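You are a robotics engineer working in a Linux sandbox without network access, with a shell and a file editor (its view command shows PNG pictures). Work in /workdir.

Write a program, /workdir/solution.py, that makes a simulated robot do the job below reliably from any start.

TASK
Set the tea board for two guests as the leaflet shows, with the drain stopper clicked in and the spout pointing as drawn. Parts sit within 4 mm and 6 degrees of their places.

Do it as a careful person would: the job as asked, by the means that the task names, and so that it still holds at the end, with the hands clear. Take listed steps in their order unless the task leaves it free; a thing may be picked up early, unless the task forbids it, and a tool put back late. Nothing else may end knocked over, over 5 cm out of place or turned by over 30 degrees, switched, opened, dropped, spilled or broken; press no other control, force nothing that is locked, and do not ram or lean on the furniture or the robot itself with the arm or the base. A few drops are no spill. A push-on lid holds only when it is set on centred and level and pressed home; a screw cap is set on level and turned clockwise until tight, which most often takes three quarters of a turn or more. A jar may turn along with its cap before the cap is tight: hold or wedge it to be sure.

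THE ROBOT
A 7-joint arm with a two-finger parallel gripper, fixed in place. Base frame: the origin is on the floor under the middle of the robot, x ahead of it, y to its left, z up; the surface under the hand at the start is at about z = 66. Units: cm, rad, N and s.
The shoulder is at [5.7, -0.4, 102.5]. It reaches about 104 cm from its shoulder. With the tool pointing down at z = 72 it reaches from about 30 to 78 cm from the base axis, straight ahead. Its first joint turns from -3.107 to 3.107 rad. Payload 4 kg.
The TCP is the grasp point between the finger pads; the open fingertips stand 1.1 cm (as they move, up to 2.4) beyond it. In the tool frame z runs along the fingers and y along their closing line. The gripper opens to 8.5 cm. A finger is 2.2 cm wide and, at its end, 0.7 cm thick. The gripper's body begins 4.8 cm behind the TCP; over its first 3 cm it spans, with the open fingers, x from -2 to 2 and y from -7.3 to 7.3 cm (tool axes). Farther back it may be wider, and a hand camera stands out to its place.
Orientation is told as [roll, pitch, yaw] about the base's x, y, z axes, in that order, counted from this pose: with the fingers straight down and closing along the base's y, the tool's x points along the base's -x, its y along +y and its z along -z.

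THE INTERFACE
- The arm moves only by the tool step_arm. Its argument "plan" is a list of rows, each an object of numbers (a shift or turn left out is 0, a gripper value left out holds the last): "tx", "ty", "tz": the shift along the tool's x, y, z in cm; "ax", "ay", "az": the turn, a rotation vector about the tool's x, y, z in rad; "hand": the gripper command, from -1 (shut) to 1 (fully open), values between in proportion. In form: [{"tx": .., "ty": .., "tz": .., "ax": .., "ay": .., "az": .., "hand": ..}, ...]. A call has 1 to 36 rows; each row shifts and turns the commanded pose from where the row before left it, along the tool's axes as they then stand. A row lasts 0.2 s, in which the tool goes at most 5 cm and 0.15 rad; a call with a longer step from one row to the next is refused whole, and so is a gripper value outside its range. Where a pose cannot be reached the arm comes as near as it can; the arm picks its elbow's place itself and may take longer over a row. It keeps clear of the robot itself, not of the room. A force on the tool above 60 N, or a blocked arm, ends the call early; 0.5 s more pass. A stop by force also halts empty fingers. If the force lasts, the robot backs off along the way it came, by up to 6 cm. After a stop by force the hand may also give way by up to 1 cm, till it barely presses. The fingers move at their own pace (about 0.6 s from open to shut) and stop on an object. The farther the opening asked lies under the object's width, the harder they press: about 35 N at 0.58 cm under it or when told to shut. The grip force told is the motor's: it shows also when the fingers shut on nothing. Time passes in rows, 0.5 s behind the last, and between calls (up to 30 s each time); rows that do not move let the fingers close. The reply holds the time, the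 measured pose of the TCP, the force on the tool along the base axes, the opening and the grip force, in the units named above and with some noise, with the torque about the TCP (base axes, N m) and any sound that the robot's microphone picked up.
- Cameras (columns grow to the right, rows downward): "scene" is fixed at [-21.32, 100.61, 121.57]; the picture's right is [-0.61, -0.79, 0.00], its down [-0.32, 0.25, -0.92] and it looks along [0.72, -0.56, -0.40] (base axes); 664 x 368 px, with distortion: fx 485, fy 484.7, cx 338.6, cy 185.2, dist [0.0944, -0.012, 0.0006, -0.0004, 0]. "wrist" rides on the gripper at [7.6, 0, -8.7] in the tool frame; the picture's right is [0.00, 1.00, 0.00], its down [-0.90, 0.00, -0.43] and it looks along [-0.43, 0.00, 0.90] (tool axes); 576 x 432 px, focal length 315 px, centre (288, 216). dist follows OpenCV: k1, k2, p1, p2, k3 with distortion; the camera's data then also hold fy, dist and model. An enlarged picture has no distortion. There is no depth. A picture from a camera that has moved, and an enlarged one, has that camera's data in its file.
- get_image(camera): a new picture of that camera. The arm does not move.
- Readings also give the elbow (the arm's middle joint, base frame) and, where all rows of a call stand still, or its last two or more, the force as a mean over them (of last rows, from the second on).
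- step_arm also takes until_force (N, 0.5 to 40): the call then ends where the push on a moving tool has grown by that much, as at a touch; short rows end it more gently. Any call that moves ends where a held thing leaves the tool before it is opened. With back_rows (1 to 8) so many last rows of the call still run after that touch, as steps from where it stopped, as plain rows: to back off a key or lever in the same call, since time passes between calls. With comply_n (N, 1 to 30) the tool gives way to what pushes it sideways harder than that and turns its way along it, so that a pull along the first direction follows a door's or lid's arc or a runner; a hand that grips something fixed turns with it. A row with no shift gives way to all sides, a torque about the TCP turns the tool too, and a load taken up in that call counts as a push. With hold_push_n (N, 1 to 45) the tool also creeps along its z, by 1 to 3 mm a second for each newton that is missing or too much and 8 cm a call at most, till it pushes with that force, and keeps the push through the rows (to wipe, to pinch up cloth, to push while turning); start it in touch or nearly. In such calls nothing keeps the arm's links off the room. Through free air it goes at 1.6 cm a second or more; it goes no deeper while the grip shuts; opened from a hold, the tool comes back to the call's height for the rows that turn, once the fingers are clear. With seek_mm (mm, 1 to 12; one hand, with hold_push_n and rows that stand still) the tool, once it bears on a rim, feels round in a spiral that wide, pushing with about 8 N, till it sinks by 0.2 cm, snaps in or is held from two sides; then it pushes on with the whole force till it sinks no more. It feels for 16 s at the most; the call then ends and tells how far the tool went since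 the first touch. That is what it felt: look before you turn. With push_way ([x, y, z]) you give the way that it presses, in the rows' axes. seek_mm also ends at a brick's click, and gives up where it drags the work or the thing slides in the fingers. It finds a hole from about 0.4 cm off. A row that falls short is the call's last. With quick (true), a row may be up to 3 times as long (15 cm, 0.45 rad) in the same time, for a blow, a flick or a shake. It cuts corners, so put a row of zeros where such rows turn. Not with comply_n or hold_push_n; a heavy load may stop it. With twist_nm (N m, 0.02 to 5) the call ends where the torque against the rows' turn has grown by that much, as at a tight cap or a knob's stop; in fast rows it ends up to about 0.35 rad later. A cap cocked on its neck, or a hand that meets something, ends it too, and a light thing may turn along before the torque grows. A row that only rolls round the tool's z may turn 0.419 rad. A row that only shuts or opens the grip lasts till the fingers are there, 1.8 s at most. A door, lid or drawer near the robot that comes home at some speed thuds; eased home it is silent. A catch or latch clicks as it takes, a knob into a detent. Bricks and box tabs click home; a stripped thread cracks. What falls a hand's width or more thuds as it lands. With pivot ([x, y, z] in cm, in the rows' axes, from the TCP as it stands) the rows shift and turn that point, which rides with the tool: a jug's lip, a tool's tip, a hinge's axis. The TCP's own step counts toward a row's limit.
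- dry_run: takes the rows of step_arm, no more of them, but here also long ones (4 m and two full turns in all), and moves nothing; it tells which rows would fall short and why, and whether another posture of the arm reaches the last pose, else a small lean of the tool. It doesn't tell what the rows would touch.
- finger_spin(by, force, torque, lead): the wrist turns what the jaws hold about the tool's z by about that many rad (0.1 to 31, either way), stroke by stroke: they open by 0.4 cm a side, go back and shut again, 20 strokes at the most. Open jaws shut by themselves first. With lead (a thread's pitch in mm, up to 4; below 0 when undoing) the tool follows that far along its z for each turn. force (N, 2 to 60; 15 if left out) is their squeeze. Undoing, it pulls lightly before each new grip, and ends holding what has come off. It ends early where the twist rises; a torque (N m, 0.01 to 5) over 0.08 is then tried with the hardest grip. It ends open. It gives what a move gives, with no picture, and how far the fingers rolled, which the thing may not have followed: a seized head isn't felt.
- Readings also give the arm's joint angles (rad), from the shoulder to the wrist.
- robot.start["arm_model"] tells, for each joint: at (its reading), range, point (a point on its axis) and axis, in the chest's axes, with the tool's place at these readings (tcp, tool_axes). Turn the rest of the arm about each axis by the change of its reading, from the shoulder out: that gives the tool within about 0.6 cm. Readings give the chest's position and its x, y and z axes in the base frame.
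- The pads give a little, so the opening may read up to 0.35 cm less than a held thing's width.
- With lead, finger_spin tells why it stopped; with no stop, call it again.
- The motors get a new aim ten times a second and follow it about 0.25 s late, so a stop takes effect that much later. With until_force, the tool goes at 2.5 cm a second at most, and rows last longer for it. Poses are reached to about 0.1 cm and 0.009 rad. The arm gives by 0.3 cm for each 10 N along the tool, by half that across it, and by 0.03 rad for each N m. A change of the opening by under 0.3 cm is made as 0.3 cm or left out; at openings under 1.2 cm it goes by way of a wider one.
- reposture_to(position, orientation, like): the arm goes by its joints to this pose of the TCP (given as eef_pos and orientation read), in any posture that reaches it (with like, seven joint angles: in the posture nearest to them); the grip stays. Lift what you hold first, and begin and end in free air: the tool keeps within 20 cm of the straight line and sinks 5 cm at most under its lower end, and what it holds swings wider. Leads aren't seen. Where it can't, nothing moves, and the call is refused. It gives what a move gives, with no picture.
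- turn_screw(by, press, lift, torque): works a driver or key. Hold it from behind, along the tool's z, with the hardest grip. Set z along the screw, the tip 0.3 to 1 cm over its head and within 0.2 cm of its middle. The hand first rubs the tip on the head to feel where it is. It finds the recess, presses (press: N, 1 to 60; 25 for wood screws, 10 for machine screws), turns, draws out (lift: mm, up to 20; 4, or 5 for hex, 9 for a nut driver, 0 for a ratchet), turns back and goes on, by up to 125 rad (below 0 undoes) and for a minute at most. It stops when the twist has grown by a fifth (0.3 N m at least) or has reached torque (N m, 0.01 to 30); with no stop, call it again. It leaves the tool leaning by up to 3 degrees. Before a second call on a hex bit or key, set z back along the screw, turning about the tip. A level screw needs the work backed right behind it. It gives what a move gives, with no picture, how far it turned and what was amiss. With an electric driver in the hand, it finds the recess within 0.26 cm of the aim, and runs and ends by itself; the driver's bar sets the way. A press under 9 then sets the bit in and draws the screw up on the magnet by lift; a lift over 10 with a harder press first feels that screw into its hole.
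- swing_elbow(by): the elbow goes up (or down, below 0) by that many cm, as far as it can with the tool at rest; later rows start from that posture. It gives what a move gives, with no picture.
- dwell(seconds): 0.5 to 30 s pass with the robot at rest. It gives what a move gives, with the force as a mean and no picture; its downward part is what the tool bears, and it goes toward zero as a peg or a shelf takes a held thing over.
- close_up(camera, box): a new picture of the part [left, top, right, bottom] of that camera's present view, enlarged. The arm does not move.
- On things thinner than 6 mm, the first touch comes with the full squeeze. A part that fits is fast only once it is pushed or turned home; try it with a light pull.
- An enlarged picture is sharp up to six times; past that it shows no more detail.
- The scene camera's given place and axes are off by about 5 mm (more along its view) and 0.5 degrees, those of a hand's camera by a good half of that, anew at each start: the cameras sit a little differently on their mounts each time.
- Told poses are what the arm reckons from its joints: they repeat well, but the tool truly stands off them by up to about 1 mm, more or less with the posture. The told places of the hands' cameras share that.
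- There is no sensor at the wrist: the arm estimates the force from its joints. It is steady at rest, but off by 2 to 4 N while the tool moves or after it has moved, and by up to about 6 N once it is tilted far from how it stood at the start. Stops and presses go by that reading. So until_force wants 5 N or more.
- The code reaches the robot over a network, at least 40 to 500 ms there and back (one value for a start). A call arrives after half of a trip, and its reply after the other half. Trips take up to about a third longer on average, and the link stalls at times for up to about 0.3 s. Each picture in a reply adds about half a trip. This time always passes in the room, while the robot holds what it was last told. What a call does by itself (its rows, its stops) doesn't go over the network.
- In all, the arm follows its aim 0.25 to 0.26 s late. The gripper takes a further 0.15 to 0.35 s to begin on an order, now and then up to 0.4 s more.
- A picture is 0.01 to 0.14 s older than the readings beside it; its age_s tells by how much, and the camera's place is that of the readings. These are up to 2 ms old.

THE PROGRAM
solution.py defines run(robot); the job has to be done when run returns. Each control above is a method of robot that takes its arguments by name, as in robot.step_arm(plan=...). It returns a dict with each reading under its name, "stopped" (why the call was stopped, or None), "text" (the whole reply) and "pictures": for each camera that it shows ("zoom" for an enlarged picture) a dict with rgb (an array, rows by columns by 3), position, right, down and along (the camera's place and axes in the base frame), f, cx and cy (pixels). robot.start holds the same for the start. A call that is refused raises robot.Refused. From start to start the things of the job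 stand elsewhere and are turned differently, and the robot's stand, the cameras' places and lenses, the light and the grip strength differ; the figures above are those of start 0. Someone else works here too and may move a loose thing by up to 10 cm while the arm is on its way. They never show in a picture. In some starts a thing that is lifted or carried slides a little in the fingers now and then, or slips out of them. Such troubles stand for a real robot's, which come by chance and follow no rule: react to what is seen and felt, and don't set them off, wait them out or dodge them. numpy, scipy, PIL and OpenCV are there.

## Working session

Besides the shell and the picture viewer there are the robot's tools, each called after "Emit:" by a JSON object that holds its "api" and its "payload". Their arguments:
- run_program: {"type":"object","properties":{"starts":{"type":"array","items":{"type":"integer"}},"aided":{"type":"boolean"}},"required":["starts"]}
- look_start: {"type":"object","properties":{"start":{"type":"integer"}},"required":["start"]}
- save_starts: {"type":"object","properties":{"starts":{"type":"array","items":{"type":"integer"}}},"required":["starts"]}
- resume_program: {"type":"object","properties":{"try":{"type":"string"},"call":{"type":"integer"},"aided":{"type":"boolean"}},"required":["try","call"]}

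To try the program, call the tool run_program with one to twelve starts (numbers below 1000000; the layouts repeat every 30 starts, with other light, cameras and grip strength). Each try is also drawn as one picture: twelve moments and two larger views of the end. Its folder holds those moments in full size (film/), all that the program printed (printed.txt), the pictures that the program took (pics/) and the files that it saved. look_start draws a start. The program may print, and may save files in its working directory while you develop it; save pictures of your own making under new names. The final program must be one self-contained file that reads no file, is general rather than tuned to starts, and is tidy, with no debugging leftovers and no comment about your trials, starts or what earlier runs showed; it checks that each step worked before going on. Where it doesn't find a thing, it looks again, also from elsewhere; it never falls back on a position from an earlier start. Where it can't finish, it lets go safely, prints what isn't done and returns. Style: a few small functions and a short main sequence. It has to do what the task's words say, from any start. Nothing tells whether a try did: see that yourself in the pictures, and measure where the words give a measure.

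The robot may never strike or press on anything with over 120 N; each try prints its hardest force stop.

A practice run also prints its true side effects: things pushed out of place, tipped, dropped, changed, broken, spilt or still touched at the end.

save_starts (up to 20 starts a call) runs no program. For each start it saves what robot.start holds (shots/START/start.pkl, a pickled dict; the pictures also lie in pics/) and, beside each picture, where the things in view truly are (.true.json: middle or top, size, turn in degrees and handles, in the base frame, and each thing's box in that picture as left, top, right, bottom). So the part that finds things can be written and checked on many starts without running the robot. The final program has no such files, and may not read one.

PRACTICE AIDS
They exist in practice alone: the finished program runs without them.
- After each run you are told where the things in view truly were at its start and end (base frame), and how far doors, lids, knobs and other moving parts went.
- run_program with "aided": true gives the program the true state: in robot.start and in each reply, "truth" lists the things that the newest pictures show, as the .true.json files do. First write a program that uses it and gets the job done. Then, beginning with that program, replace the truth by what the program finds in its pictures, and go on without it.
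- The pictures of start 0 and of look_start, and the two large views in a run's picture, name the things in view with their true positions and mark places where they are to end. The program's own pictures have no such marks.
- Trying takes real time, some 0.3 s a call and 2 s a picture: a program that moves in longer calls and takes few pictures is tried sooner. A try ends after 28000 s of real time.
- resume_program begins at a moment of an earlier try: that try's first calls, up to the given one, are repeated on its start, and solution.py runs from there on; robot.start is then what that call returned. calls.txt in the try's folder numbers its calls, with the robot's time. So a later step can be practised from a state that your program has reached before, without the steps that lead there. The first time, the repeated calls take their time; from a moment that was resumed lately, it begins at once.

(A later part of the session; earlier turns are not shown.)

View /workdir/m.png

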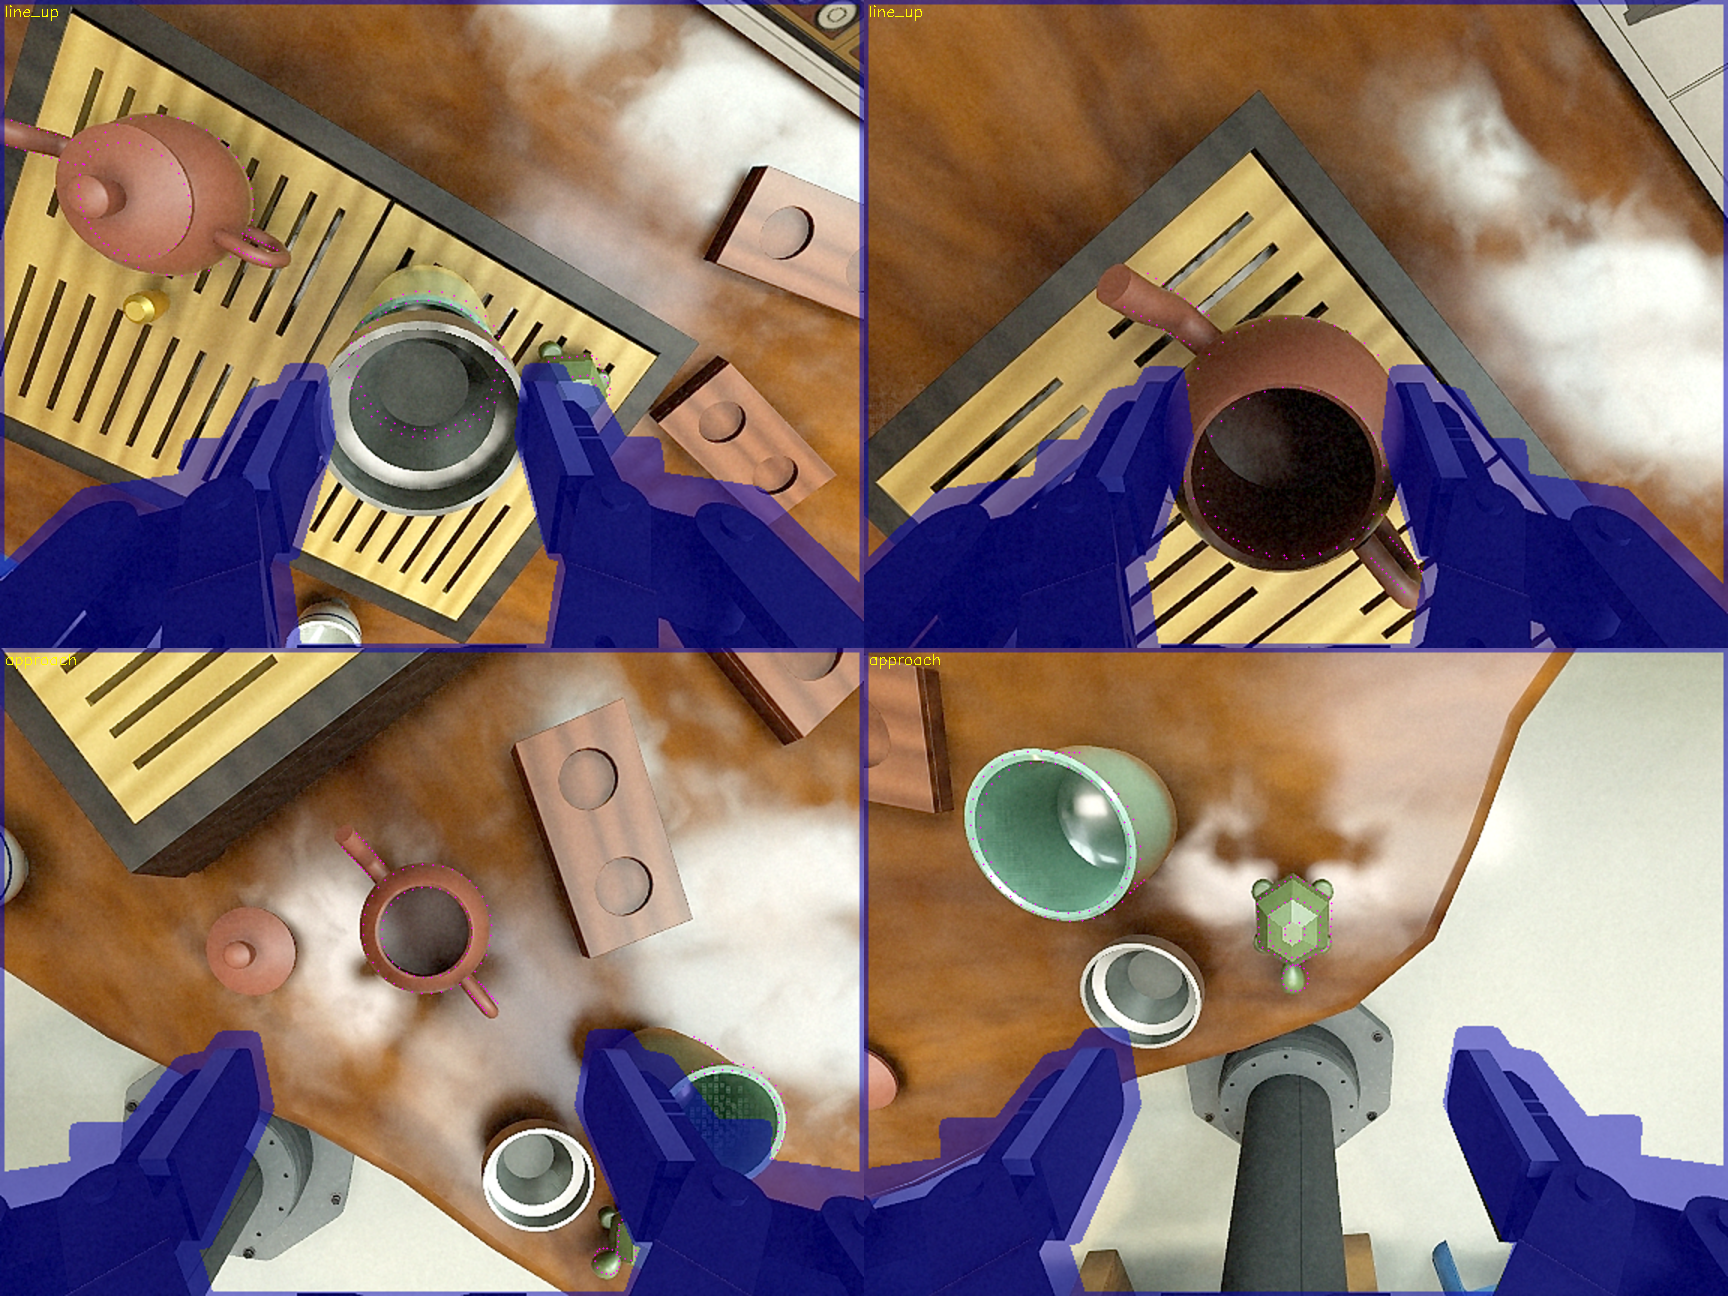

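```bash
cd /workdir; ls src dev runs | head -80; wc -l src/*.py; cat src/a_geometry.py src/b_shapes.py
```

```text
dev:
build.sh
ds.py
exp1.py
logs.py
logshim.py
m_board.py
m_board2.py
m_plan.py
m_side.py
meas.py
mo.py
phys.py
show.py
t_det.py
t_fit.py
t_log.py
t_par.py
t_plan.py
t_rz.py
truthshim.py

runs:
002_start1
003_start0
004_start0
005_start0
006_start0
007_start0
008_start0
009_start0
009_start1
009_start2
009_start3
009_start4
009_start5
009_start6
009_start7
009_start8
009_start9
010_start1
010_start2
010_start3
010_start6
011_start1
012_start1
013_start0
013_start2
013_start3
013_start6

src:
a_geometry.py
b_shapes.py
c_hand.py
d_vision.py
f_arm.py
g_grasp.py
h_scene.py
j_steps.py
z_main.py
   69 src/a_geometry.py
  163 src/b_shapes.py
   38 src/c_hand.py
  244 src/d_vision.py
  140 src/f_arm.py
   72 src/g_grasp.py
   61 src/h_scene.py
  234 src/j_steps.py
   23 src/z_main.py
 1044 total
"""Sets the tea board for two guests as its leaflet shows.

Every thing has an edge model that is fitted to pictures of the wrist camera. Each part is
looked at, gripped, measured in the hand, set down and looked at again. Units: cm, rad, N.
"""
from dataclasses import dataclass
from itertools import product

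import cv2
import numpy as np
from scipy.ndimage import gaussian_filter1d, maximum_filter
from scipy.optimize import least_squares
from scipy.spatial.transform import Rotation

TAU = 2 * np.pi
UP = np.array([0.0, 0.0, 1.0])
TABLE_Z = 66.0


class Trouble(Exception):
    """A step did not work out."""


# ---------------------------------------------------------------- poses (4 x 4 matrices)

def frame(position=(0, 0, 0), axes=np.eye(3)):
    pose = np.eye(4)
    pose[:3, :3], pose[:3, 3] = axes, position
    return pose


def upright(x, y, z, yaw=0.0):
    cos, sin = np.cos(yaw), np.sin(yaw)
    return frame((x, y, z), [[cos, -sin, 0], [sin, cos, 0], [0, 0, 1]])


def shifted(pose, by):
    return frame(pose[:3, 3] + by, pose[:3, :3])


def nudged(pose, step):
    """The pose shifted by step[:3] and turned about its origin by the vector step[3:]."""
    return frame(pose[:3, 3] + step[:3], Rotation.from_rotvec(step[3:]).as_matrix() @ pose[:3, :3])


def apply(pose, points):
    return np.asarray(points, float) @ pose[:3, :3].T + pose[:3, 3]


def yaw_of(pose):
    return np.arctan2(pose[1, 0], pose[0, 0])


def lean_of(pose):
    return np.arccos(min(1.0, pose[2, 2]))


def apart(a, b):
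    return np.hypot(*(a[:2, 3] - b[:2, 3]))


def wrap(angle, period=TAU):
    return (angle + period / 2) % period - period / 2


def unit(vectors):
    return vectors / (np.linalg.norm(vectors, axis=-1, keepdims=True) + 1e-9)


# ---------------------------------------------------------------- shapes
# An edge is a row of point, tangent and offset. The offset carries the point from the core
# of a rounded body out to its outline. A solid is a rounded box standing on the thing's
# base: middle x, y, half sizes x, y, corner radius, top.

def ring(radius, z, x=0.0, y=0.0, count=32, offset=0.0):
    a = np.arange(count) * TAU / count
    cos, sin, one = np.cos(a), np.sin(a), np.ones(count)
    return np.c_[x + radius * cos, y + radius * sin, z * one, -sin, cos, 0 * one, offset * one]


def line(start, end, count, offset=0.0):
    start, end = np.array(start, float), np.array(end, float)
    share = (np.arange(count)[:, None] + 0.5) / count
    tail = np.tile([*unit(end - start), offset], (count, 1))
    return np.hstack([start + share * (end - start), tail])


def rod(start, end, radius, count):
    return np.vstack([line(start, end, count, radius), line(start, end, count, -radius)])


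def outline(corners, z, spacing):
    sides = zip(corners, corners[1:] + corners[:1])
    return np.vstack([line((*a, z), (*b, z), max(1, round(np.hypot(*np.subtract(a, b)) / spacing)))
                      for a, b in sides])


def oblong(x, y, z, spacing):
    return outline([(-x, -y), (x, -y), (x, y), (-x, y)], z, spacing)


def hexagon(x, y, z):
    return outline([(0, -y), (x, -y / 2), (x, y / 2), (0, y), (-x, y / 2), (-x, -y / 2)], z, 0.35)


def grate_slots():
    edges = []
    for x in 1.4 * np.arange(-4, 5):
        for side in (-1, 1):
            edges += [line((x + dx, side * 1.3, 0.9), (x + dx, side * 8.1, 0.9), 3) for dx in (-0.175, 0.175)]
            edges += [line((x - 0.1, side * y, 0.9), (x + 0.1, side * y, 0.9), 1) for y in (1.3, 8.1)]
    return np.vstack(edges)


def sheet(x, up):
    """A point of the leaflet's leaning sheet, from the middle of its lower edge."""
    return x, 0.454 * up, 0.891 * up


@dataclass
class Grip:
    width: float            # between the pads
    height: float           # of the gripped spot above the part's base
    lowest: float           # that a fingertip may come above the part's base
    turn: float = None      # of the hand on the part, also reversed; None is any
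    max_tilt: float = 0.7
    y: float = 0.0          # of the gripped spot
    cost: float = 0.0


@dataclass
class Shape:
    edges: list
    period: float           # of its yaw symmetry; 0 is round
    colour: str
    spots: np.ndarray       # where that colour shows
    solids: list
    grips: list = ()

    def __post_init__(self):
        self.edges = np.vstack(self.edges)
        self.spots = self.spots[:, :3]
        self.solids = np.array(self.solids, float)
        self.radius = np.hypot(self.edges[:, 0], self.edges[:, 1]).max()
        self.height = self.solids[:, 5].max()


DRAIN = (7.5, 3.0)
SHAPES = {
    "board": Shape(
        [oblong(16, 11, 5.5, 0.6), oblong(13.85, 8.84, 4.55, 1.0),
         line((-0.5, -8, 4.55), (-0.5, 8, 4.55), 16), line((0.5, -8, 4.55), (0.5, 8, 4.55), 16),
         ring(0.8, 2.6, *DRAIN)],
        TAU, "black", oblong(15.3, 10.3, 5.5, 3),
        [(0, 9.9, 16, 1.1, 0, 5.5), (0, -9.9, 16, 1.1, 0, 5.5), (14.9, 0, 1.1, 11, 0, 5.5),
         (-14.9, 0, 1.1, 11, 0, 5.5), (0, 0, 0.5, 9, 0, 4.6), (0, 0, 16, 11, 0, 2.1)]),
    "leaflet": Shape(
        [line(sheet(-21, up), sheet(21, up), 30) for up in (0.2, 1.1, 9.7, 18.4, 29.7)]
        + [line(sheet(x, 1), sheet(x, 27), 20) for x in (-21, -6.7, 6.7, 21)],
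        TAU, "white", np.array([sheet(x, up) for x in (-19.5, -8, -5, 5, 8, 19.5) for up in (2, 11)]),
        [(0, 9.7 + k * 0.75, 21, 9.7 - k * 0.75, 0, 2.95 * (k + 1)) for k in range(9)]),
    "stopper": Shape(
        [ring(1.17, 1.83, count=40), rod((0, 0, 0.6), (0, 0, 1.7), 1.18, 3)],
        0, "yellow", ring(0.6, 1.9, count=8), [(0, 0, 0, 0, 1.2, 1.9)], [Grip(2.37, 1.35, 0.65)]),
    "grate": Shape(
        [oblong(7.25, 9.5, 0.9, 0.5), grate_slots()],
        np.pi, "yellow", oblong(6.6, 8.8, 0.9, 2), [(0, 0, 7.25, 9.5, 0, 0.9), (0, 0, 0, 0, 0.7, 2.8)],
        [Grip(1.38, 2.1, 1.15, max_tilt=0.97)]),
    "teapot": Shape(
        [ring(1.89, 5.0), ring(0.3, 2.5, count=40, offset=2.72),
         rod((-3.5, 0, 2.7), (-5.1, 0, 4.6), 0.42, 10), rod((3.2, 0, 3.7), (4.7, 0, 3.5), 0.33, 10)],
        TAU, "red", ring(2.45, 4.2, count=16),
        [(0, 0, 0, 0, 3.0, 5.0), (-4, 0, 1.2, 0, 0.45, 5.1), (4, 0, 1.1, 0, 0.35, 4.0)],
        [Grip(6.0, 2.5, 1.4)]),
    "lid": Shape(
        [ring(2.27, 0.7, count=48), ring(0.65, 2.6, count=12)],
        0, "red", ring(1.5, 1.3, count=12), [(0, 0, 0, 0, 2.25, 1.0), (0, 0, 0, 0, 1.3, 1.55), (0, 0, 0, 0, 0.65, 2.9)],
        [Grip(1.3, 2.35, 1.7)]),
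    "pitcher": Shape(
        [ring(2.7, 6.58, count=40), ring(2.39, 6.6, count=40), rod((0, 0, 1), (0, 0, 3.5), 2.78, 5)],
        0, "green", ring(2.35, 6.6, count=16), [(0, 0, 0, 0, 2.8, 6.6)], [Grip(5.5, 4.6, 3.4)]),
    "sieve": Shape(
        [ring(2.82, 2.7, count=40), ring(2.6, 2.7, count=24), ring(2.04, 1.75, count=32), ring(1.4, 0.2, count=16)],
        0, "white", ring(2.0, 2.7, count=16), [(0, 0, 0, 0, 2.82, 2.7)], [Grip(5.6, 2.25, 1.7)]),
    "tortoise": Shape(
        [hexagon(1.7, 2.25, 1.3), hexagon(1.14, 1.5, 2.1), hexagon(0.43, 0.58, 2.5),
         ring(0.1, 1.3, 0, -2.9, 16, 0.55)],
        TAU, "green", ring(1.0, 2.1, count=12), [(0, 0, 0.8, 1.2, 0.9, 2.5), (0, -2.85, 0, 0.2, 0.6, 1.9)],
        [Grip(3.4, 1.1, 0.3, np.pi / 2), Grip(5.8, 1.3, 0.3, 0.0, y=-0.65, cost=5)]),
    "coaster": Shape(
        [oblong(5.5, 2.7, 1.3, 0.45), ring(1.43, 1.3, -2.7), ring(1.43, 1.3, 2.7)],
        np.pi, "wood", oblong(4.9, 2.1, 1.3, 1.5), [(0, 0, 5.5, 2.7, 0, 1.3)],
        [Grip(5.4, 0.9, 0.25, 0.0), Grip(5.4, 1.1, 0.65, 0.0, max_tilt=0.3, cost=4)]),
    "tall cup": Shape(
        [ring(1.71, 5.2), ring(1.37, 5.2), rod((0, 0, 1.5), (0, 0, 4.5), 1.66, 4)],
        0, "white", ring(1.4, 5.2, count=16), [(0, 0, 0, 0, 1.67, 5.2)], [Grip(3.3, 4.0, 2.9)]),
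    "wide cup": Shape(
        [ring(2.51, 3.1, count=40), ring(2.18, 3.1, count=40), ring(0.94, 0.68, count=8)],
        0, "white", ring(1.9, 3.1, count=16), [(0, 0, 0, 0, 2.5, 3.1)], [Grip(4.95, 2.5, 1.6)]),
}


@dataclass(eq=False)
class Thing:
    kind: str
    pose: np.ndarray
    base: "Thing" = None    # that it was set on

    def __post_init__(self):
        self.shape = SHAPES[self.kind]

    def points(self):
        """Points on its edges and under them on its base."""
        edges = self.shape.edges[::3, :3]
        return apply(self.pose, np.vstack([edges, edges * (1, 1, 0)]))


def clearance(points, things, floating=False):
    """From each point to the nearest thing; things that are not floating reach down to the floor."""
    least = np.full(points.shape[:-1], 99.0)
    for thing in things:
        x, y, z = np.moveaxis((points - thing.pose[:3, 3]) @ thing.pose[:3, :3], -1, 0)
        for mid_x, mid_y, half_x, half_y, radius, top in thing.shape.solids:
            beside = box_distance(abs(x - mid_x) - half_x, abs(y - mid_y) - half_y) - radius
            least = np.minimum(least, box_distance(beside, np.maximum(z - top, -z) if floating else z - top))
    return least


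def box_distance(a, b):
    return np.hypot(np.maximum(a, 0), np.maximum(b, 0)) + np.minimum(np.maximum(a, b), 0)
```

```bash
cd /workdir; cat src/c_hand.py src/d_vision.py
```

```text
# ---------------------------------------------------------------- the hand's body

CAMERA_PLACE = np.array([7.6, 0.0, -8.7])
FULL_OPENING = 8.5


def fingertip(opening):
    """How far the fingertips stand beyond the TCP; the fingers swing on parallel links."""
    return np.sqrt(5.75 ** 2 - (opening / 2 - 0.57) ** 2) - 3.25


def finger_blocks(opening):
    """Convex blocks of both fingers: x range and the corners of the section in y, z."""
    y, z = opening / 2, fingertip(opening)
    knuckle = (6.2 + 0.085 * opening, -6.4 - 0.28 * opening)
    blocks = [((-1.1, 1.1), [(y, z), (y + 0.75, z), (y + 0.75, z - 3.8), (y, z - 3.8)]),
              ((-0.9, 0.9), [(y + 0.7, z - 0.5), (y + 1.45, z - 0.8), (y + 1.45, z - 4), (y + 0.7, z - 4)]),
              ((-1.95, 1.95), [(y + 0.2, z - 4), (y + 1.4, z - 4), (2.2, -7.8), (0.7, -7.8)]),
              ((-1.35, 1.35), [(y + 1.2, z - 4.2), (y + 3.1, z - 4.6), knuckle, (3.5, -9)])]
    return [(xs, np.array(corners) * (side, 1)) for xs, corners in blocks for side in (-1, 1)]


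def block_points(xs, corners, spacing):
    rim = np.vstack([corners, outline([tuple(c) for c in corners], 0, spacing)[:, :2]])
    return np.vstack([np.c_[np.full(len(rim), x), rim]
                      for x in np.linspace(*xs, 1 + int(np.ceil((xs[1] - xs[0]) / spacing)))])


def hand_points(opening):
    """Points on the fingers, the gripper's body, the wrist and the cameras, in the tool frame."""
    boxes = [((-2, 2), 3.2, -4.8, -7), ((6.3, 10.3), 1.7, -6.9, -11), ((-5.7, -3.7), 1.7, -6.8, -11.5),
             ((4, 7.9), 4.7, -12, -15.5)]
    points = [block_points(xs, corners, 1.2) for xs, corners in finger_blocks(opening)]
    points += [block_points(xs, [(-y, a), (y, a), (y, b), (-y, b)], 2.5) for xs, y, a, b in boxes]
    points += [ring(4.0 if z > -13 else 4.8, z, count=12)[:, :3] for z in np.arange(-7.5, -36, -3.5)]
    return np.vstack(points)


# ---------------------------------------------------------------- pictures

class View:
    """A picture of the wrist camera, with the fingers masked out."""

    def __init__(self, picture, hand, opening, mount):
        left, _, right = np.linalg.svd(np.c_[picture["right"], picture["down"], picture["along"]])
        self.told = frame(picture["position"], left @ right)
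        self.pose = self.told @ mount
        self.focal, self.middle = picture["f"], np.array([picture["cx"], picture["cy"]]) - 0.5
        self.rgb = np.asarray(picture["rgb"], np.float32)
        self.tone = np.log(cv2.GaussianBlur(self.rgb, (0, 0), max(0.7, self.focal / 1100)) + 25)
        self.grain = np.median(np.linalg.norm(np.diff(self.tone, axis=1), axis=2))
        self.free = np.zeros(self.rgb.shape[:2], np.uint8)
        self.free[3:-3, 3:-3] = 1
        for xs, corners in finger_blocks(opening):
            hull = cv2.convexHull(self.pixels(apply(hand, block_points(xs, corners, 9))).astype(np.int32))
            cv2.fillConvexPoly(self.free, hull, 0)
            cv2.polylines(self.free, [hull], True, 0, int(self.focal / 30))

    def pixels(self, points):
        local = (points - self.pose[:3, 3]) @ self.pose[:3, :3]
        uv = self.focal * local[..., :2] / np.maximum(local[..., 2:], 1.0) + self.middle
        return np.clip(uv, -9000, 9000).astype(np.float32)

    def read(self, image, points):
        uv = self.pixels(points)
        values = cv2.remap(image, uv.reshape(len(uv), -1, 2), None, cv2.INTER_LINEAR)
        return values.reshape(uv.shape[:-1] + image.shape[2:])

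    def shows(self, points):
        return self.read(self.free, points) > 0

    def pixel_size(self, point):
        return np.linalg.norm(point - self.pose[:3, 3]) / self.focal


def has_colour(view, shape, pose):
    spots = apply(pose, shape.spots)
    spots = spots[view.shows(spots)]
    if len(spots) < 3:
        return False
    red, green, blue = np.log(view.read(view.rgb, spots) + 5).T
    warm, yellow, light = np.median([red - green, green - blue, green], axis=1)
    return COLOURS[shape.colour](warm, yellow, light)


COLOURS = {     # tests on log(red / green), log(green / blue) and log(green)
    "black": lambda warm, yellow, light: abs(warm) < 0.25 and yellow < 0.4 and light < 4.9,
    "white": lambda warm, yellow, light: -0.19 < warm < 0.09 and yellow < 0.33 and light > 3.8,
    "yellow": lambda warm, yellow, light: -0.08 < warm < 0.28 and yellow > 0.18 and light > 4.2,
    "green": lambda warm, yellow, light: warm < -0.09 and yellow - 2 * warm > 0.42,
    "red": lambda warm, yellow, light: warm > 0.2 and yellow < warm + 0.05,
    "wood": lambda warm, yellow, light: warm > -0.03 and yellow < warm + 0.2,
}


# ---------------------------------------------------------------- fitting a shape to a picture

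@dataclass
class Fit:
    pose: np.ndarray
    support: float          # share of the edges in view that were found, less what chance gives
    in_view: float          # share of the edges that are in view


class Scan:
    """The picture's edges along short lines across each of a shape's edges."""

    def __init__(self, view, edges, pose, span, covers=()):
        core, tangent = apply(pose, edges[:, :3]), edges[:, 3:6] @ pose[:3, :3].T
        across = np.cross(tangent, unit(view.pose[:3, 3] - core))
        normal = unit(across)
        points = core + edges[:, 6:] * normal
        usable = view.shows(points) & (np.linalg.norm(across, axis=1) > 0.35) & ~covered(view, points, covers)
        self.in_view, self.count = usable.mean(), usable.sum()
        self.points, self.normal, tangent = points[usable], normal[usable], tangent[usable]
        self.slope = np.hstack([self.normal, np.cross(self.points - pose[:3, 3], self.normal)])
        self.fine = max(view.pixel_size(pose[:3, 3]), 0.035)
        self.step = self.fine / 2
        half = int(span / self.step) + 6
        self.offsets = self.step * np.arange(-half, half + 1)
        if self.count:
            self.find_peaks(view, tangent)

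    def find_peaks(self, view, tangent):
        lines = self.points[:, None] + self.offsets[:, None] * self.normal[:, None]
        tone = sum(view.read(view.tone, lines + k * self.fine * tangent[:, None]) for k in (-1.3, 0, 1.3)) / 3
        rise = np.linalg.norm(gaussian_filter1d(tone, 0.9, axis=1, order=1), axis=2) * 2
        before, after = np.roll(rise, 1, 1), np.roll(rise, -1, 1)
        floor = 0.02 + 1.5 * view.grain
        is_peak = (rise > before) & (rise >= after) & view.shows(lines)
        self.strength = is_peak * rise ** 4 / (rise ** 4 + floor ** 4)
        bend = np.minimum(before - 2 * rise + after, -1e-6)
        self.places = self.offsets + self.step * np.clip(0.5 * (before - after) / bend, -1, 1)

    def search(self, spread, rng):
        """The step of the pose, of about this spread, that lays most edges on peaks."""
        steps = np.zeros((1, 6))
        travel = np.sqrt(np.mean((self.slope ** 2) @ spread ** 2))
        rows = np.arange(self.count)
        for share in (1.0, 0.4, 0.15):
            blur = max(self.fine * 0.7, travel * share / 3) / self.step
            near = np.minimum(gaussian_filter1d(self.strength, blur, axis=1) * blur * 2.5, 1 + 0.1 * blur)
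            tries = 1500 // len(steps)
            steps = np.vstack([steps, np.repeat(steps, tries, 0) + rng.normal(size=(tries * len(steps), 6)) * spread * share])
            index = np.rint((steps @ self.slope.T - self.offsets[0]) / self.step).astype(int)
            score = near[rows, np.clip(index, 0, len(self.offsets) - 1)].mean(1)
            score -= 0.004 * ((steps / (spread + 1e-9)) ** 2).sum(1)
            steps = steps[np.argsort(-score)[:25]]
        return steps[0]

    def pairs(self, expected):
        """For each edge the offset of the peak that goes with it, and a weight."""
        weight = self.strength * np.exp(-0.5 * ((self.places - expected[:, None]) / self.fine) ** 2)
        rows, best = np.arange(self.count), weight.argmax(1)
        return self.places[rows, best], weight[rows, best]

    def support(self):
        found = [self.pairs(np.full(self.count, k * self.fine))[1].mean() for k in (0, -4, -3, 3, 4)]
        chance = 0.7 * np.mean(found[1:])
        return (found[0] - chance) / (1 - chance)


def fit(view, shape, guess, spread, covers=()):
    """Refines a pose; spread is its doubt in x, y, z and about these axes."""
    spread = np.array(spread, float)
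    span = 2.5 * (spread[:3].max() + spread[3:].max() * shape.radius)
    scan = Scan(view, shape.edges, guess, span, covers)
    if scan.count < 12:
        return Fit(guess, 0.0, scan.in_view)
    step = scan.search(spread, np.random.default_rng(0))
    for _ in range(3):
        scan = Scan(view, shape.edges, nudged(guess, step), 0.1, covers)
        if scan.count < 12:
            return Fit(guess, 0.0, scan.in_view)
        more = np.zeros(6)
        for _ in range(3):
            offset, weight = scan.pairs(scan.slope @ more)
            weighted = scan.slope.T * weight / (2 * scan.fine) ** 2
            prior = 1 / (spread + 1e-5) ** 2
            more = np.linalg.solve(weighted @ scan.slope + np.diag(prior), weighted @ offset - prior * step)
        step = step + more
    return Fit(nudged(guess, step), scan.support(), scan.in_view)


def covered(view, points, things):
    """Which of the points lie behind one of the things."""
    if not things:
        return np.zeros(len(points), bool)
    rays = points[:, None] + np.arange(0.3, 10, 0.4)[:, None] * unit(view.pose[:3, 3] - points)[:, None]
    return clearance(rays, things, floating=True).min(1) < 0


# ---------------------------------------------------------------- searching a picture

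def plan_field(view, xs, ys, z):
    """Edge directions (doubled angles, as complex numbers) of the picture laid on a level plane."""
    fine_x, fine_y = (np.linspace(v[0], v[-1], 2 * len(v) - 1) for v in (xs, ys))
    points = np.stack([*np.meshgrid(fine_x, fine_y), np.full((len(fine_y), len(fine_x)), z)], -1)
    tone = view.read(view.tone, points)
    rise = cv2.Sobel(tone, -1, 1, 0) / 8 + 1j * cv2.Sobel(tone, -1, 0, 1) / 8
    free = cv2.erode(view.read(view.free, points), np.ones((3, 3), np.uint8))
    doubled = (rise ** 2).sum(2) * free
    real, imag, power = (cv2.GaussianBlur(a, (0, 0), 1.0)[::2, ::2]
                         for a in (doubled.real, doubled.imag, np.abs(doubled)))
    around = cv2.GaussianBlur(np.sqrt(power), (0, 0), 3.0)
    return (real + 1j * imag) / (power + 0.7 * around ** 2 + (0.012 + view.grain) ** 2)


def sweep(view, shape, z, fields, count):
    """Likely upright poses of the shape on the level z, anywhere in the picture."""
    cell = 0.25 if shape.radius < 7 else 0.5 if shape.radius < 14 else 0.8
    eye, along = view.pose[:3, 3], view.pose[:3, 2]
    middle = eye + along * (z - eye[2]) / min(along[2], -0.5)
    half = int((0.9 * (eye[2] - z) * 315 / view.focal + 6) / cell)
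    xs, ys = (middle[k] + cell * np.arange(-half, half + 1) for k in (0, 1))
    edges = shape.edges[np.abs(shape.edges[:, 5]) < 0.95]
    edges = edges[::max(1, len(edges) // 70)]
    normal = unit(np.cross(edges[:, 3:6], UP))
    points = edges[:, :3] + edges[:, 6:] * normal
    places, directions = points[:, 0] + 1j * points[:, 1], (normal[:, 0] - 1j * normal[:, 1]) ** 2
    levels = np.round(points[:, 2] / (2 * cell)) * 2 * cell + z
    pad = int(22 / cell) if cell > 0.5 else int(13 / cell)
    for level in set(levels) - {key[1] for key in fields if key[0] == cell}:
        fields[cell, level] = np.pad(plan_field(view, xs, ys, level).astype(np.complex64), pad + 12)
    size = len(xs)
    best, best_yaw = np.full((size, size), -1.0, np.float32), np.zeros((size, size))
    turns = max(1, int(shape.period * shape.radius / (2.2 * cell)))
    for yaw in np.arange(turns) * shape.period / turns:
        cells, total = places * np.exp(1j * yaw) / cell, np.zeros((size, size), np.complex64)
        for at, direction, level in zip(cells, directions.astype(np.complex64), levels):
            row, column = pad + 12 + round(at.imag), pad + 12 + round(at.real)
            total += fields[cell, level][row:row + size, column:column + size] * direction
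        score = (total * np.exp(-2j * yaw)).real / len(cells)
        best_yaw[score > best] = yaw
        best = np.maximum(best, score)
    rows, columns = np.nonzero((best == maximum_filter(best, 7)) & (best > 0.08))
    order = np.argsort(-best[rows, columns])[:count]
    return [upright(xs[c], ys[r], z, best_yaw[r, c]) for r, c in zip(rows[order], columns[order])], cell


def detect(view, kind, z, fields):
    """Fits of the things of this kind that stand on the level z, best first."""
    shape, fits = SHAPES[kind], []
    guesses, cell = sweep(view, shape, z, fields, 8)
    for guess in guesses:
        if not has_colour(view, shape, guess):
            continue
        spread = (cell, cell, 0.08, 0, 0, 1.3 * cell / shape.radius * (shape.period > 0))
        turns = (0, np.pi) if shape.period == TAU else (0,)
        fits.append(max((fit(view, shape, guess @ upright(0, 0, 0, turn), spread) for turn in turns),
                        key=lambda one: one.support))
    return sorted(fits, key=lambda one: -one.support)


def calibrate(views, board):
    """The camera's true seat on its mount and the board's pose, from views of the board."""
    pairs = []
    for view in views:
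        seen = fit(view, SHAPES["board"], board, (0.4, 0.4, 0.3, 0.005, 0.005, 0.01))
        if seen.support > 0.65 and seen.in_view > 0.5:
            scan = Scan(view, SHAPES["board"].edges, seen.pose, 0.1)
            offset, weight = scan.pairs(np.zeros(scan.count))
            rays = apply(np.linalg.inv(view.pose), scan.points + offset[:, None] * scan.normal)
            planes = scan.normal @ view.pose[:3, :3]
            planes = unit(planes - unit(rays) * (planes * unit(rays)).sum(1, keepdims=True))
            pairs.append((view.told, apply(np.linalg.inv(seen.pose), scan.points), planes * weight[:, None]))
    if len(pairs) < 3:
        raise Trouble("the board was not seen well enough to check the camera")
    start = upright(*board[:2, 3], TABLE_Z, yaw_of(board))
    doubt = np.array([0.3, 0.3, 0.3, 0.005, 0.005, 0.005, 5, 5, 0.04, 1])

    def poses(x):
        return nudged(np.eye(4), x[:6]), nudged(start, np.r_[x[6:9], 0, 0, x[9]])

    def misses(x):
        mount, pose = poses(x)
        return np.concatenate([(apply(np.linalg.inv(told @ mount) @ pose, points) * planes).sum(1) / 0.3
                               for told, points, planes in pairs] + [x / doubt])

    return poses(least_squares(misses, np.zeros(10), x_scale=doubt).x)
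```

```bash
cd /workdir; cat src/f_arm.py src/g_grasp.py src/h_scene.py
```

```text
# ---------------------------------------------------------------- the arm

SHOULDER = np.array([6.0, 0.0, 102.5])
UPPER_ARM, FOREARM, HAND_LENGTH = 42.08, 31.43, 30.95
FINGERS_DOWN = np.diag([-1.0, 1.0, -1.0])
LONGEST_REACH = 72.6        # from the shoulder to the wrist, with the elbow still a little bent
LOOSE_TOP = TABLE_Z + 6.6   # no loose part stands higher


def hand_axes(azimuth, tilt):
    """The hand with its camera toward the azimuth and its fingers leaning that way by tilt."""
    return Rotation.from_euler("yz", [tilt, azimuth + np.pi]).as_matrix() @ FINGERS_DOWN


def wrist_of(hand):
    return hand[..., :3, 3] - HAND_LENGTH * hand[..., :3, 2] - SHOULDER


def heading_of(point):
    return np.arctan2(point[1] - SHOULDER[1], point[0] - SHOULDER[0])


def strain(hands):
    """How awkward these hand poses are with the elbow up; infinite where they are out of reach."""
    wrist = wrist_of(hands)
    reach = np.linalg.norm(wrist, axis=1)
    elbow = np.arccos(np.clip((reach ** 2 - UPPER_ARM ** 2 - FOREARM ** 2) / (2 * UPPER_ARM * FOREARM), -1, 1))
    pitch = np.arcsin(wrist[:, 2] / reach) - np.arcsin(np.minimum(UPPER_ARM * np.sin(elbow) / reach, 1))
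    heading = np.arctan2(wrist[:, 1], wrist[:, 0])
    forearm = Rotation.from_euler("yz", np.c_[np.pi / 2 - pitch, heading]).as_matrix()
    local = np.swapaxes(forearm, 1, 2) @ hands[:, :3, :3]
    bend = np.arccos(np.clip(local[:, 2, 2], -1, 1))
    swivel = np.arctan2(local[:, 1, 2], local[:, 0, 2])
    twist = np.arctan2(-local[:, 2, 1], local[:, 2, 0])
    cost = (6 * np.maximum(0.65 - elbow, 0) + 0.12 * twist ** 2 + 0.1 * swivel ** 2
            + 4 * np.maximum(0.3 - bend, 0) + 3 * np.maximum(bend - 1.7, 0))
    fits = (reach < LONGEST_REACH) & (elbow < 2.35) & (bend < 1.95) & (abs(twist) < 2.75) & (abs(swivel) < 2.6)
    return np.where(fits, cost, np.inf)


def drawn_in(hand):
    """The pose, moved level toward the shoulder if it is too far out."""
    wrist = wrist_of(hand)
    radius = np.hypot(*wrist[:2])
    excess = max(0.0, radius - np.sqrt(LONGEST_REACH ** 2 - wrist[2] ** 2))
    return shifted(hand, -excess / radius * wrist * (1, 1, 0))


def arc(start, end, pull):
    """Poses from start to end round the shoulder, pulled in halfway, that never overwind the wrist."""
    ends = []
    for hand in (start, end):
        wrist = wrist_of(hand)
        heading, azimuth = np.arctan2(wrist[1], wrist[0]), np.arctan2(hand[0, 1], -hand[1, 1])
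        rest = Rotation.from_matrix(hand_axes(azimuth, 0).T @ hand[:3, :3]).as_rotvec()
        ends.append(np.r_[heading, np.hypot(*wrist[:2]), hand[2, 3], wrap(azimuth - heading), rest])
    change = ends[1] - ends[0]
    length = np.linalg.norm(change[:3] * (70, 1, 1)) + 2 * pull + 20 * np.linalg.norm(change[4:])
    count = 1 + int(max(length / 4.2, (abs(change[0] + change[3]) + np.linalg.norm(change[4:])) / 0.135))
    poses = []
    for share in np.linspace(0, 1, count + 1):
        heading, radius, z, turn, *rest = ends[0] + share * change
        radius -= pull * np.sin(np.pi * share)
        axes = hand_axes(heading + turn, 0) @ Rotation.from_rotvec(rest).as_matrix()
        x, y, _ = SHOULDER + radius * np.array([np.cos(heading), np.sin(heading), 0]) + HAND_LENGTH * axes[:, 2]
        poses.append(drawn_in(frame((x, y, z), axes)))
    return poses


def route(start, end, body, things):
    """The lowest way from start up, across and down to end on which the body's points stay clear."""
    def raised(hand, level):
        return shifted(hand, UP * max(0.0, level - apply(hand, body)[:, 2].min()))

    for lift, pull in sorted(product(range(0, 28, 2), (0, 8, 16)), key=lambda way: way[0] + way[1] / 2):
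        level = LOOSE_TOP + 1.5 + lift
        poses = arc(raised(start, level), raised(end, level), pull)
        points = np.array([apply(hand, body) for hand in poses])
        if points[..., 2].min() > LOOSE_TOP + 1 and clearance(points, things).min() > 2:
            return poses + [end]
    raise Trouble("there is no clear way for the hand")


def rows_along(start, poses, stride):
    rows = []
    for last, goal in zip([start] + poses, poses):
        axes, shift = last[:3, :3], goal[:3, 3] - last[:3, 3]
        turn = Rotation.from_matrix(axes.T @ goal[:3, :3]).as_rotvec()
        count = int(np.ceil(max(np.linalg.norm(shift), np.linalg.norm(turn) * 32) / stride - 1e-3))
        for _ in range(count):
            step = np.r_[shift @ axes, turn] / count
            rows.append(dict(zip(("tx", "ty", "tz", "ax", "ay", "az"), step.tolist())))
            axes = axes @ Rotation.from_rotvec(turn / count).as_matrix()
    return rows or [{}]


class Arm:
    def __init__(self, robot):
        self.robot, self.snaps = robot, 0
        self.grasp = None       # while a part is held
        self.note(robot.start)

    def note(self, reply):
        axes = Rotation.from_euler("xyz", reply["orientation"]).as_matrix() @ FINGERS_DOWN
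        self.pose, self.opening = frame(reply["eef_pos"], axes), reply["gripper_width"]
        self.snaps += any(sound in str(reply.get("heard")) for sound in ("snap", "click"))
        if self.grasp:
            self.grasp.part.pose = self.pose @ np.linalg.inv(self.grasp.hand)
        return reply

    def step(self, rows, **options):
        return self.note(self.robot.step_arm(plan=rows, **options))

    def follow(self, poses, stride=4.7, **options):
        """Goes through the poses; tells whether it got to the last without a stop."""
        rows = rows_along(self.pose, poses, stride)
        for first in range(0, len(rows), 36):
            if self.step(rows[first:first + 36], **options)["stopped"]:
                return False
        return np.linalg.norm(self.pose[:3, 3] - poses[-1][:3, 3]) < 1

    def rise(self, height, stride=1.5):
        return self.follow([drawn_in(shifted(self.pose, UP * height))], stride)

    def touch(self, goal, force=6):
        """Creeps toward the goal; tells whether it met something on the way."""
        return not self.follow([goal], 0.15, until_force=force)

    def set_opening(self, width):
        self.step([{"hand": float(np.clip(2 * width / FULL_OPENING - 1, -1, 1))}])

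    def reposture(self, hand):
        """Goes there by the joints, to the posture with the elbow up."""
        wrist = wrist_of(hand)
        self.note(self.robot.reposture_to(
            position=hand[:3, 3].tolist(),
            orientation=Rotation.from_matrix(hand[:3, :3] @ FINGERS_DOWN).as_euler("xyz").tolist(),
            like=[float(np.arctan2(wrist[1], wrist[0])), 0.5, 0, 1.4, 0, 1.0, 0]))


# ---------------------------------------------------------------- choosing a grasp

TILTS = (0, 0.15, 0.3, 0.45, 0.58, 0.7, 0.79, 0.88, 0.97, -0.15, -0.3, -0.45, -0.6)
ALL_TURNS = np.arange(36) * TAU / 36
GAPS = ((1.8, 0.0), (1.1, 1.0), (0.7, 4.0))     # of the open fingers over the part's width, and its cost
RELEASE_GAP = 1.0


@dataclass
class Grasp:
    cost: float
    part: Thing
    grip: Grip
    hand: np.ndarray        # its pose in the part's frame
    opening: float


def hand_on_part(grip, turn, tilt):
    """The hand's pose in the part's frame, with the pads' lowest corner near the gripped spot."""
    axes, sin = hand_axes(turn, tilt), np.sin(tilt)
    depth = (grip.height - grip.lowest - (1.1 - 0.6 * abs(sin)) * abs(sin)) / np.cos(tilt)
    return frame((0, grip.y, grip.height) + axes @ (0.6 * sin, 0, min(depth, 1.6) - fingertip(grip.width)), axes)


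def pose_costs(hands, opening, things):
    """Strain plus crowding for each hand pose, from which the hand must also be able to rise."""
    lifted = hands.copy()
    lifted[:, 2, 3] += 6
    costs = np.maximum(strain(hands), strain(lifted))
    usable = np.isfinite(costs)
    points = np.swapaxes(hands[usable, :3, :3] @ hand_points(opening).T + hands[usable, :3, 3:], 1, 2)
    for thing in things:
        near = points[:, points[..., 2].min(0, initial=999) < thing.pose[2, 3] + thing.shape.height + 1.5]
        if near.size and apart(thing.pose, hands[0]) < thing.shape.radius + 32:
            gap = clearance(near, [thing]).min(1)
            costs[usable] += np.where(gap < 0.12, np.inf, 2.5 * np.maximum(1.3 - gap, 0) ** 2)
    return costs


def like_turns(period):
    return np.arange(0, TAU - 0.01, period) if period else ALL_TURNS


def choose_grasp(part, target, period, things):
    """The best grasp for getting the part to the target, whose yaw repeats with the period."""
    best = Grasp(np.inf, part, None, None, None)
    others = [thing for thing in things if thing is not part]
    for grip, tilt in product(part.shape.grips, TILTS):
        if abs(tilt) > grip.max_tilt or grip.cost + 2.5 * tilt ** 2 > best.cost:
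            continue
        turns = ALL_TURNS + (grip.turn or 0)
        hands = np.array([hand_on_part(grip, turn, tilt) for turn in turns])
        there = pose_costs(target @ hands, grip.width + RELEASE_GAP, others)
        there = np.min([np.roll(there, round(turn / ALL_TURNS[1])) for turn in like_turns(period)], 0)
        every = 1 if grip.turn is None else len(turns) // 2
        for gap, extra in GAPS:
            opening = min(grip.width + gap, FULL_OPENING)
            costs = pose_costs(part.pose @ hands[::every], opening, things) + there[::every]
            costs += grip.cost + extra + 2.5 * tilt ** 2 + 0.5 * abs(tilt)
            if costs.min() < best.cost:
                best = Grasp(costs.min(), part, grip, hands[::every][costs.argmin()], opening)
    return best


def choose_release(grasp, target, period, things):
    """The target, turned by the multiple of the period that suits the hand best."""
    others = [thing for thing in things if thing is not grasp.part]
    targets = np.array([target @ upright(0, 0, 0, turn) for turn in like_turns(period)])
    costs = pose_costs(targets @ grasp.hand, grasp.grip.width + RELEASE_GAP, others)
    return targets[costs.argmin()]


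# ---------------------------------------------------------------- the things on the table

SEEN = 0.4      # support from which a thing counts as being where it is expected


class Scene:
    """The things on the table as they were last seen, and the arm that looks at them."""

    def __init__(self, arm):
        self.arm, self.mount, self.things, self.board = arm, np.eye(4), [], None

    def travel(self, goal):
        """Takes the hand, and what it holds, over everything to a pose in free air."""
        arm = self.arm
        body, things = hand_points(arm.opening), self.things
        if arm.grasp:
            body = np.vstack([body, apply(np.linalg.inv(arm.pose), arm.grasp.part.points())])
            things = [thing for thing in things if not rests_on(thing, arm.grasp.part)]
        if not arm.follow(route(arm.pose, drawn_in(goal), body, things)):
            raise Trouble("the hand did not get where it was sent")

    def look(self):
        picture = self.arm.robot.get_image(camera="wrist")["pictures"]["wrist"]
        return View(picture, self.arm.pose, self.arm.opening, self.mount)

    def move(self, thing, pose):
        """Notes a thing's new pose; what stands on it goes along."""
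        change = pose @ np.linalg.inv(thing.pose)
        for other in self.things:
            if rests_on(other, thing):
                other.pose = change @ other.pose

    def fit(self, view, thing, shift, rise=0.03, lean=0.0):
        """The thing's fit near its noted pose, with these doubts about its place, height and lean."""
        turn = min(shift / thing.shape.radius, 0.1) if thing.shape.period else 0
        covers = [other for other in self.things
                  if other is not thing and apart(other.pose, thing.pose) < thing.shape.radius + other.shape.radius + 8]
        return fit(view, thing.shape, thing.pose, (shift, shift, rise, lean, lean, turn), covers)

    def measure(self, view, thing):
        """Updates the pose of a standing thing; tells whether it was seen near where it was."""
        near, wide = self.fit(view, thing, 0.15), self.fit(view, thing, 0.6)
        seen = wide if wide.support > near.support + 0.08 else near
        if seen.support > SEEN:
            self.move(thing, seen.pose)
        return seen.support > SEEN

    def measure_held(self, view):
        """Updates how the held part lies in the hand; tells whether it was seen there."""
        grasp = self.arm.grasp
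        near, wide = self.fit(view, grasp.part, 0.1, 0.08, 0.01), self.fit(view, grasp.part, 0.3, 0.4, 0.06)
        seen = wide if wide.support > near.support + 0.08 else near
        if seen.support > SEEN:
            grasp.part.pose, grasp.hand = seen.pose, np.linalg.inv(seen.pose) @ self.arm.pose
        return seen.support > SEEN


def rests_on(thing, base):
    return thing is base or (thing.base is not None and rests_on(thing.base, base))
```

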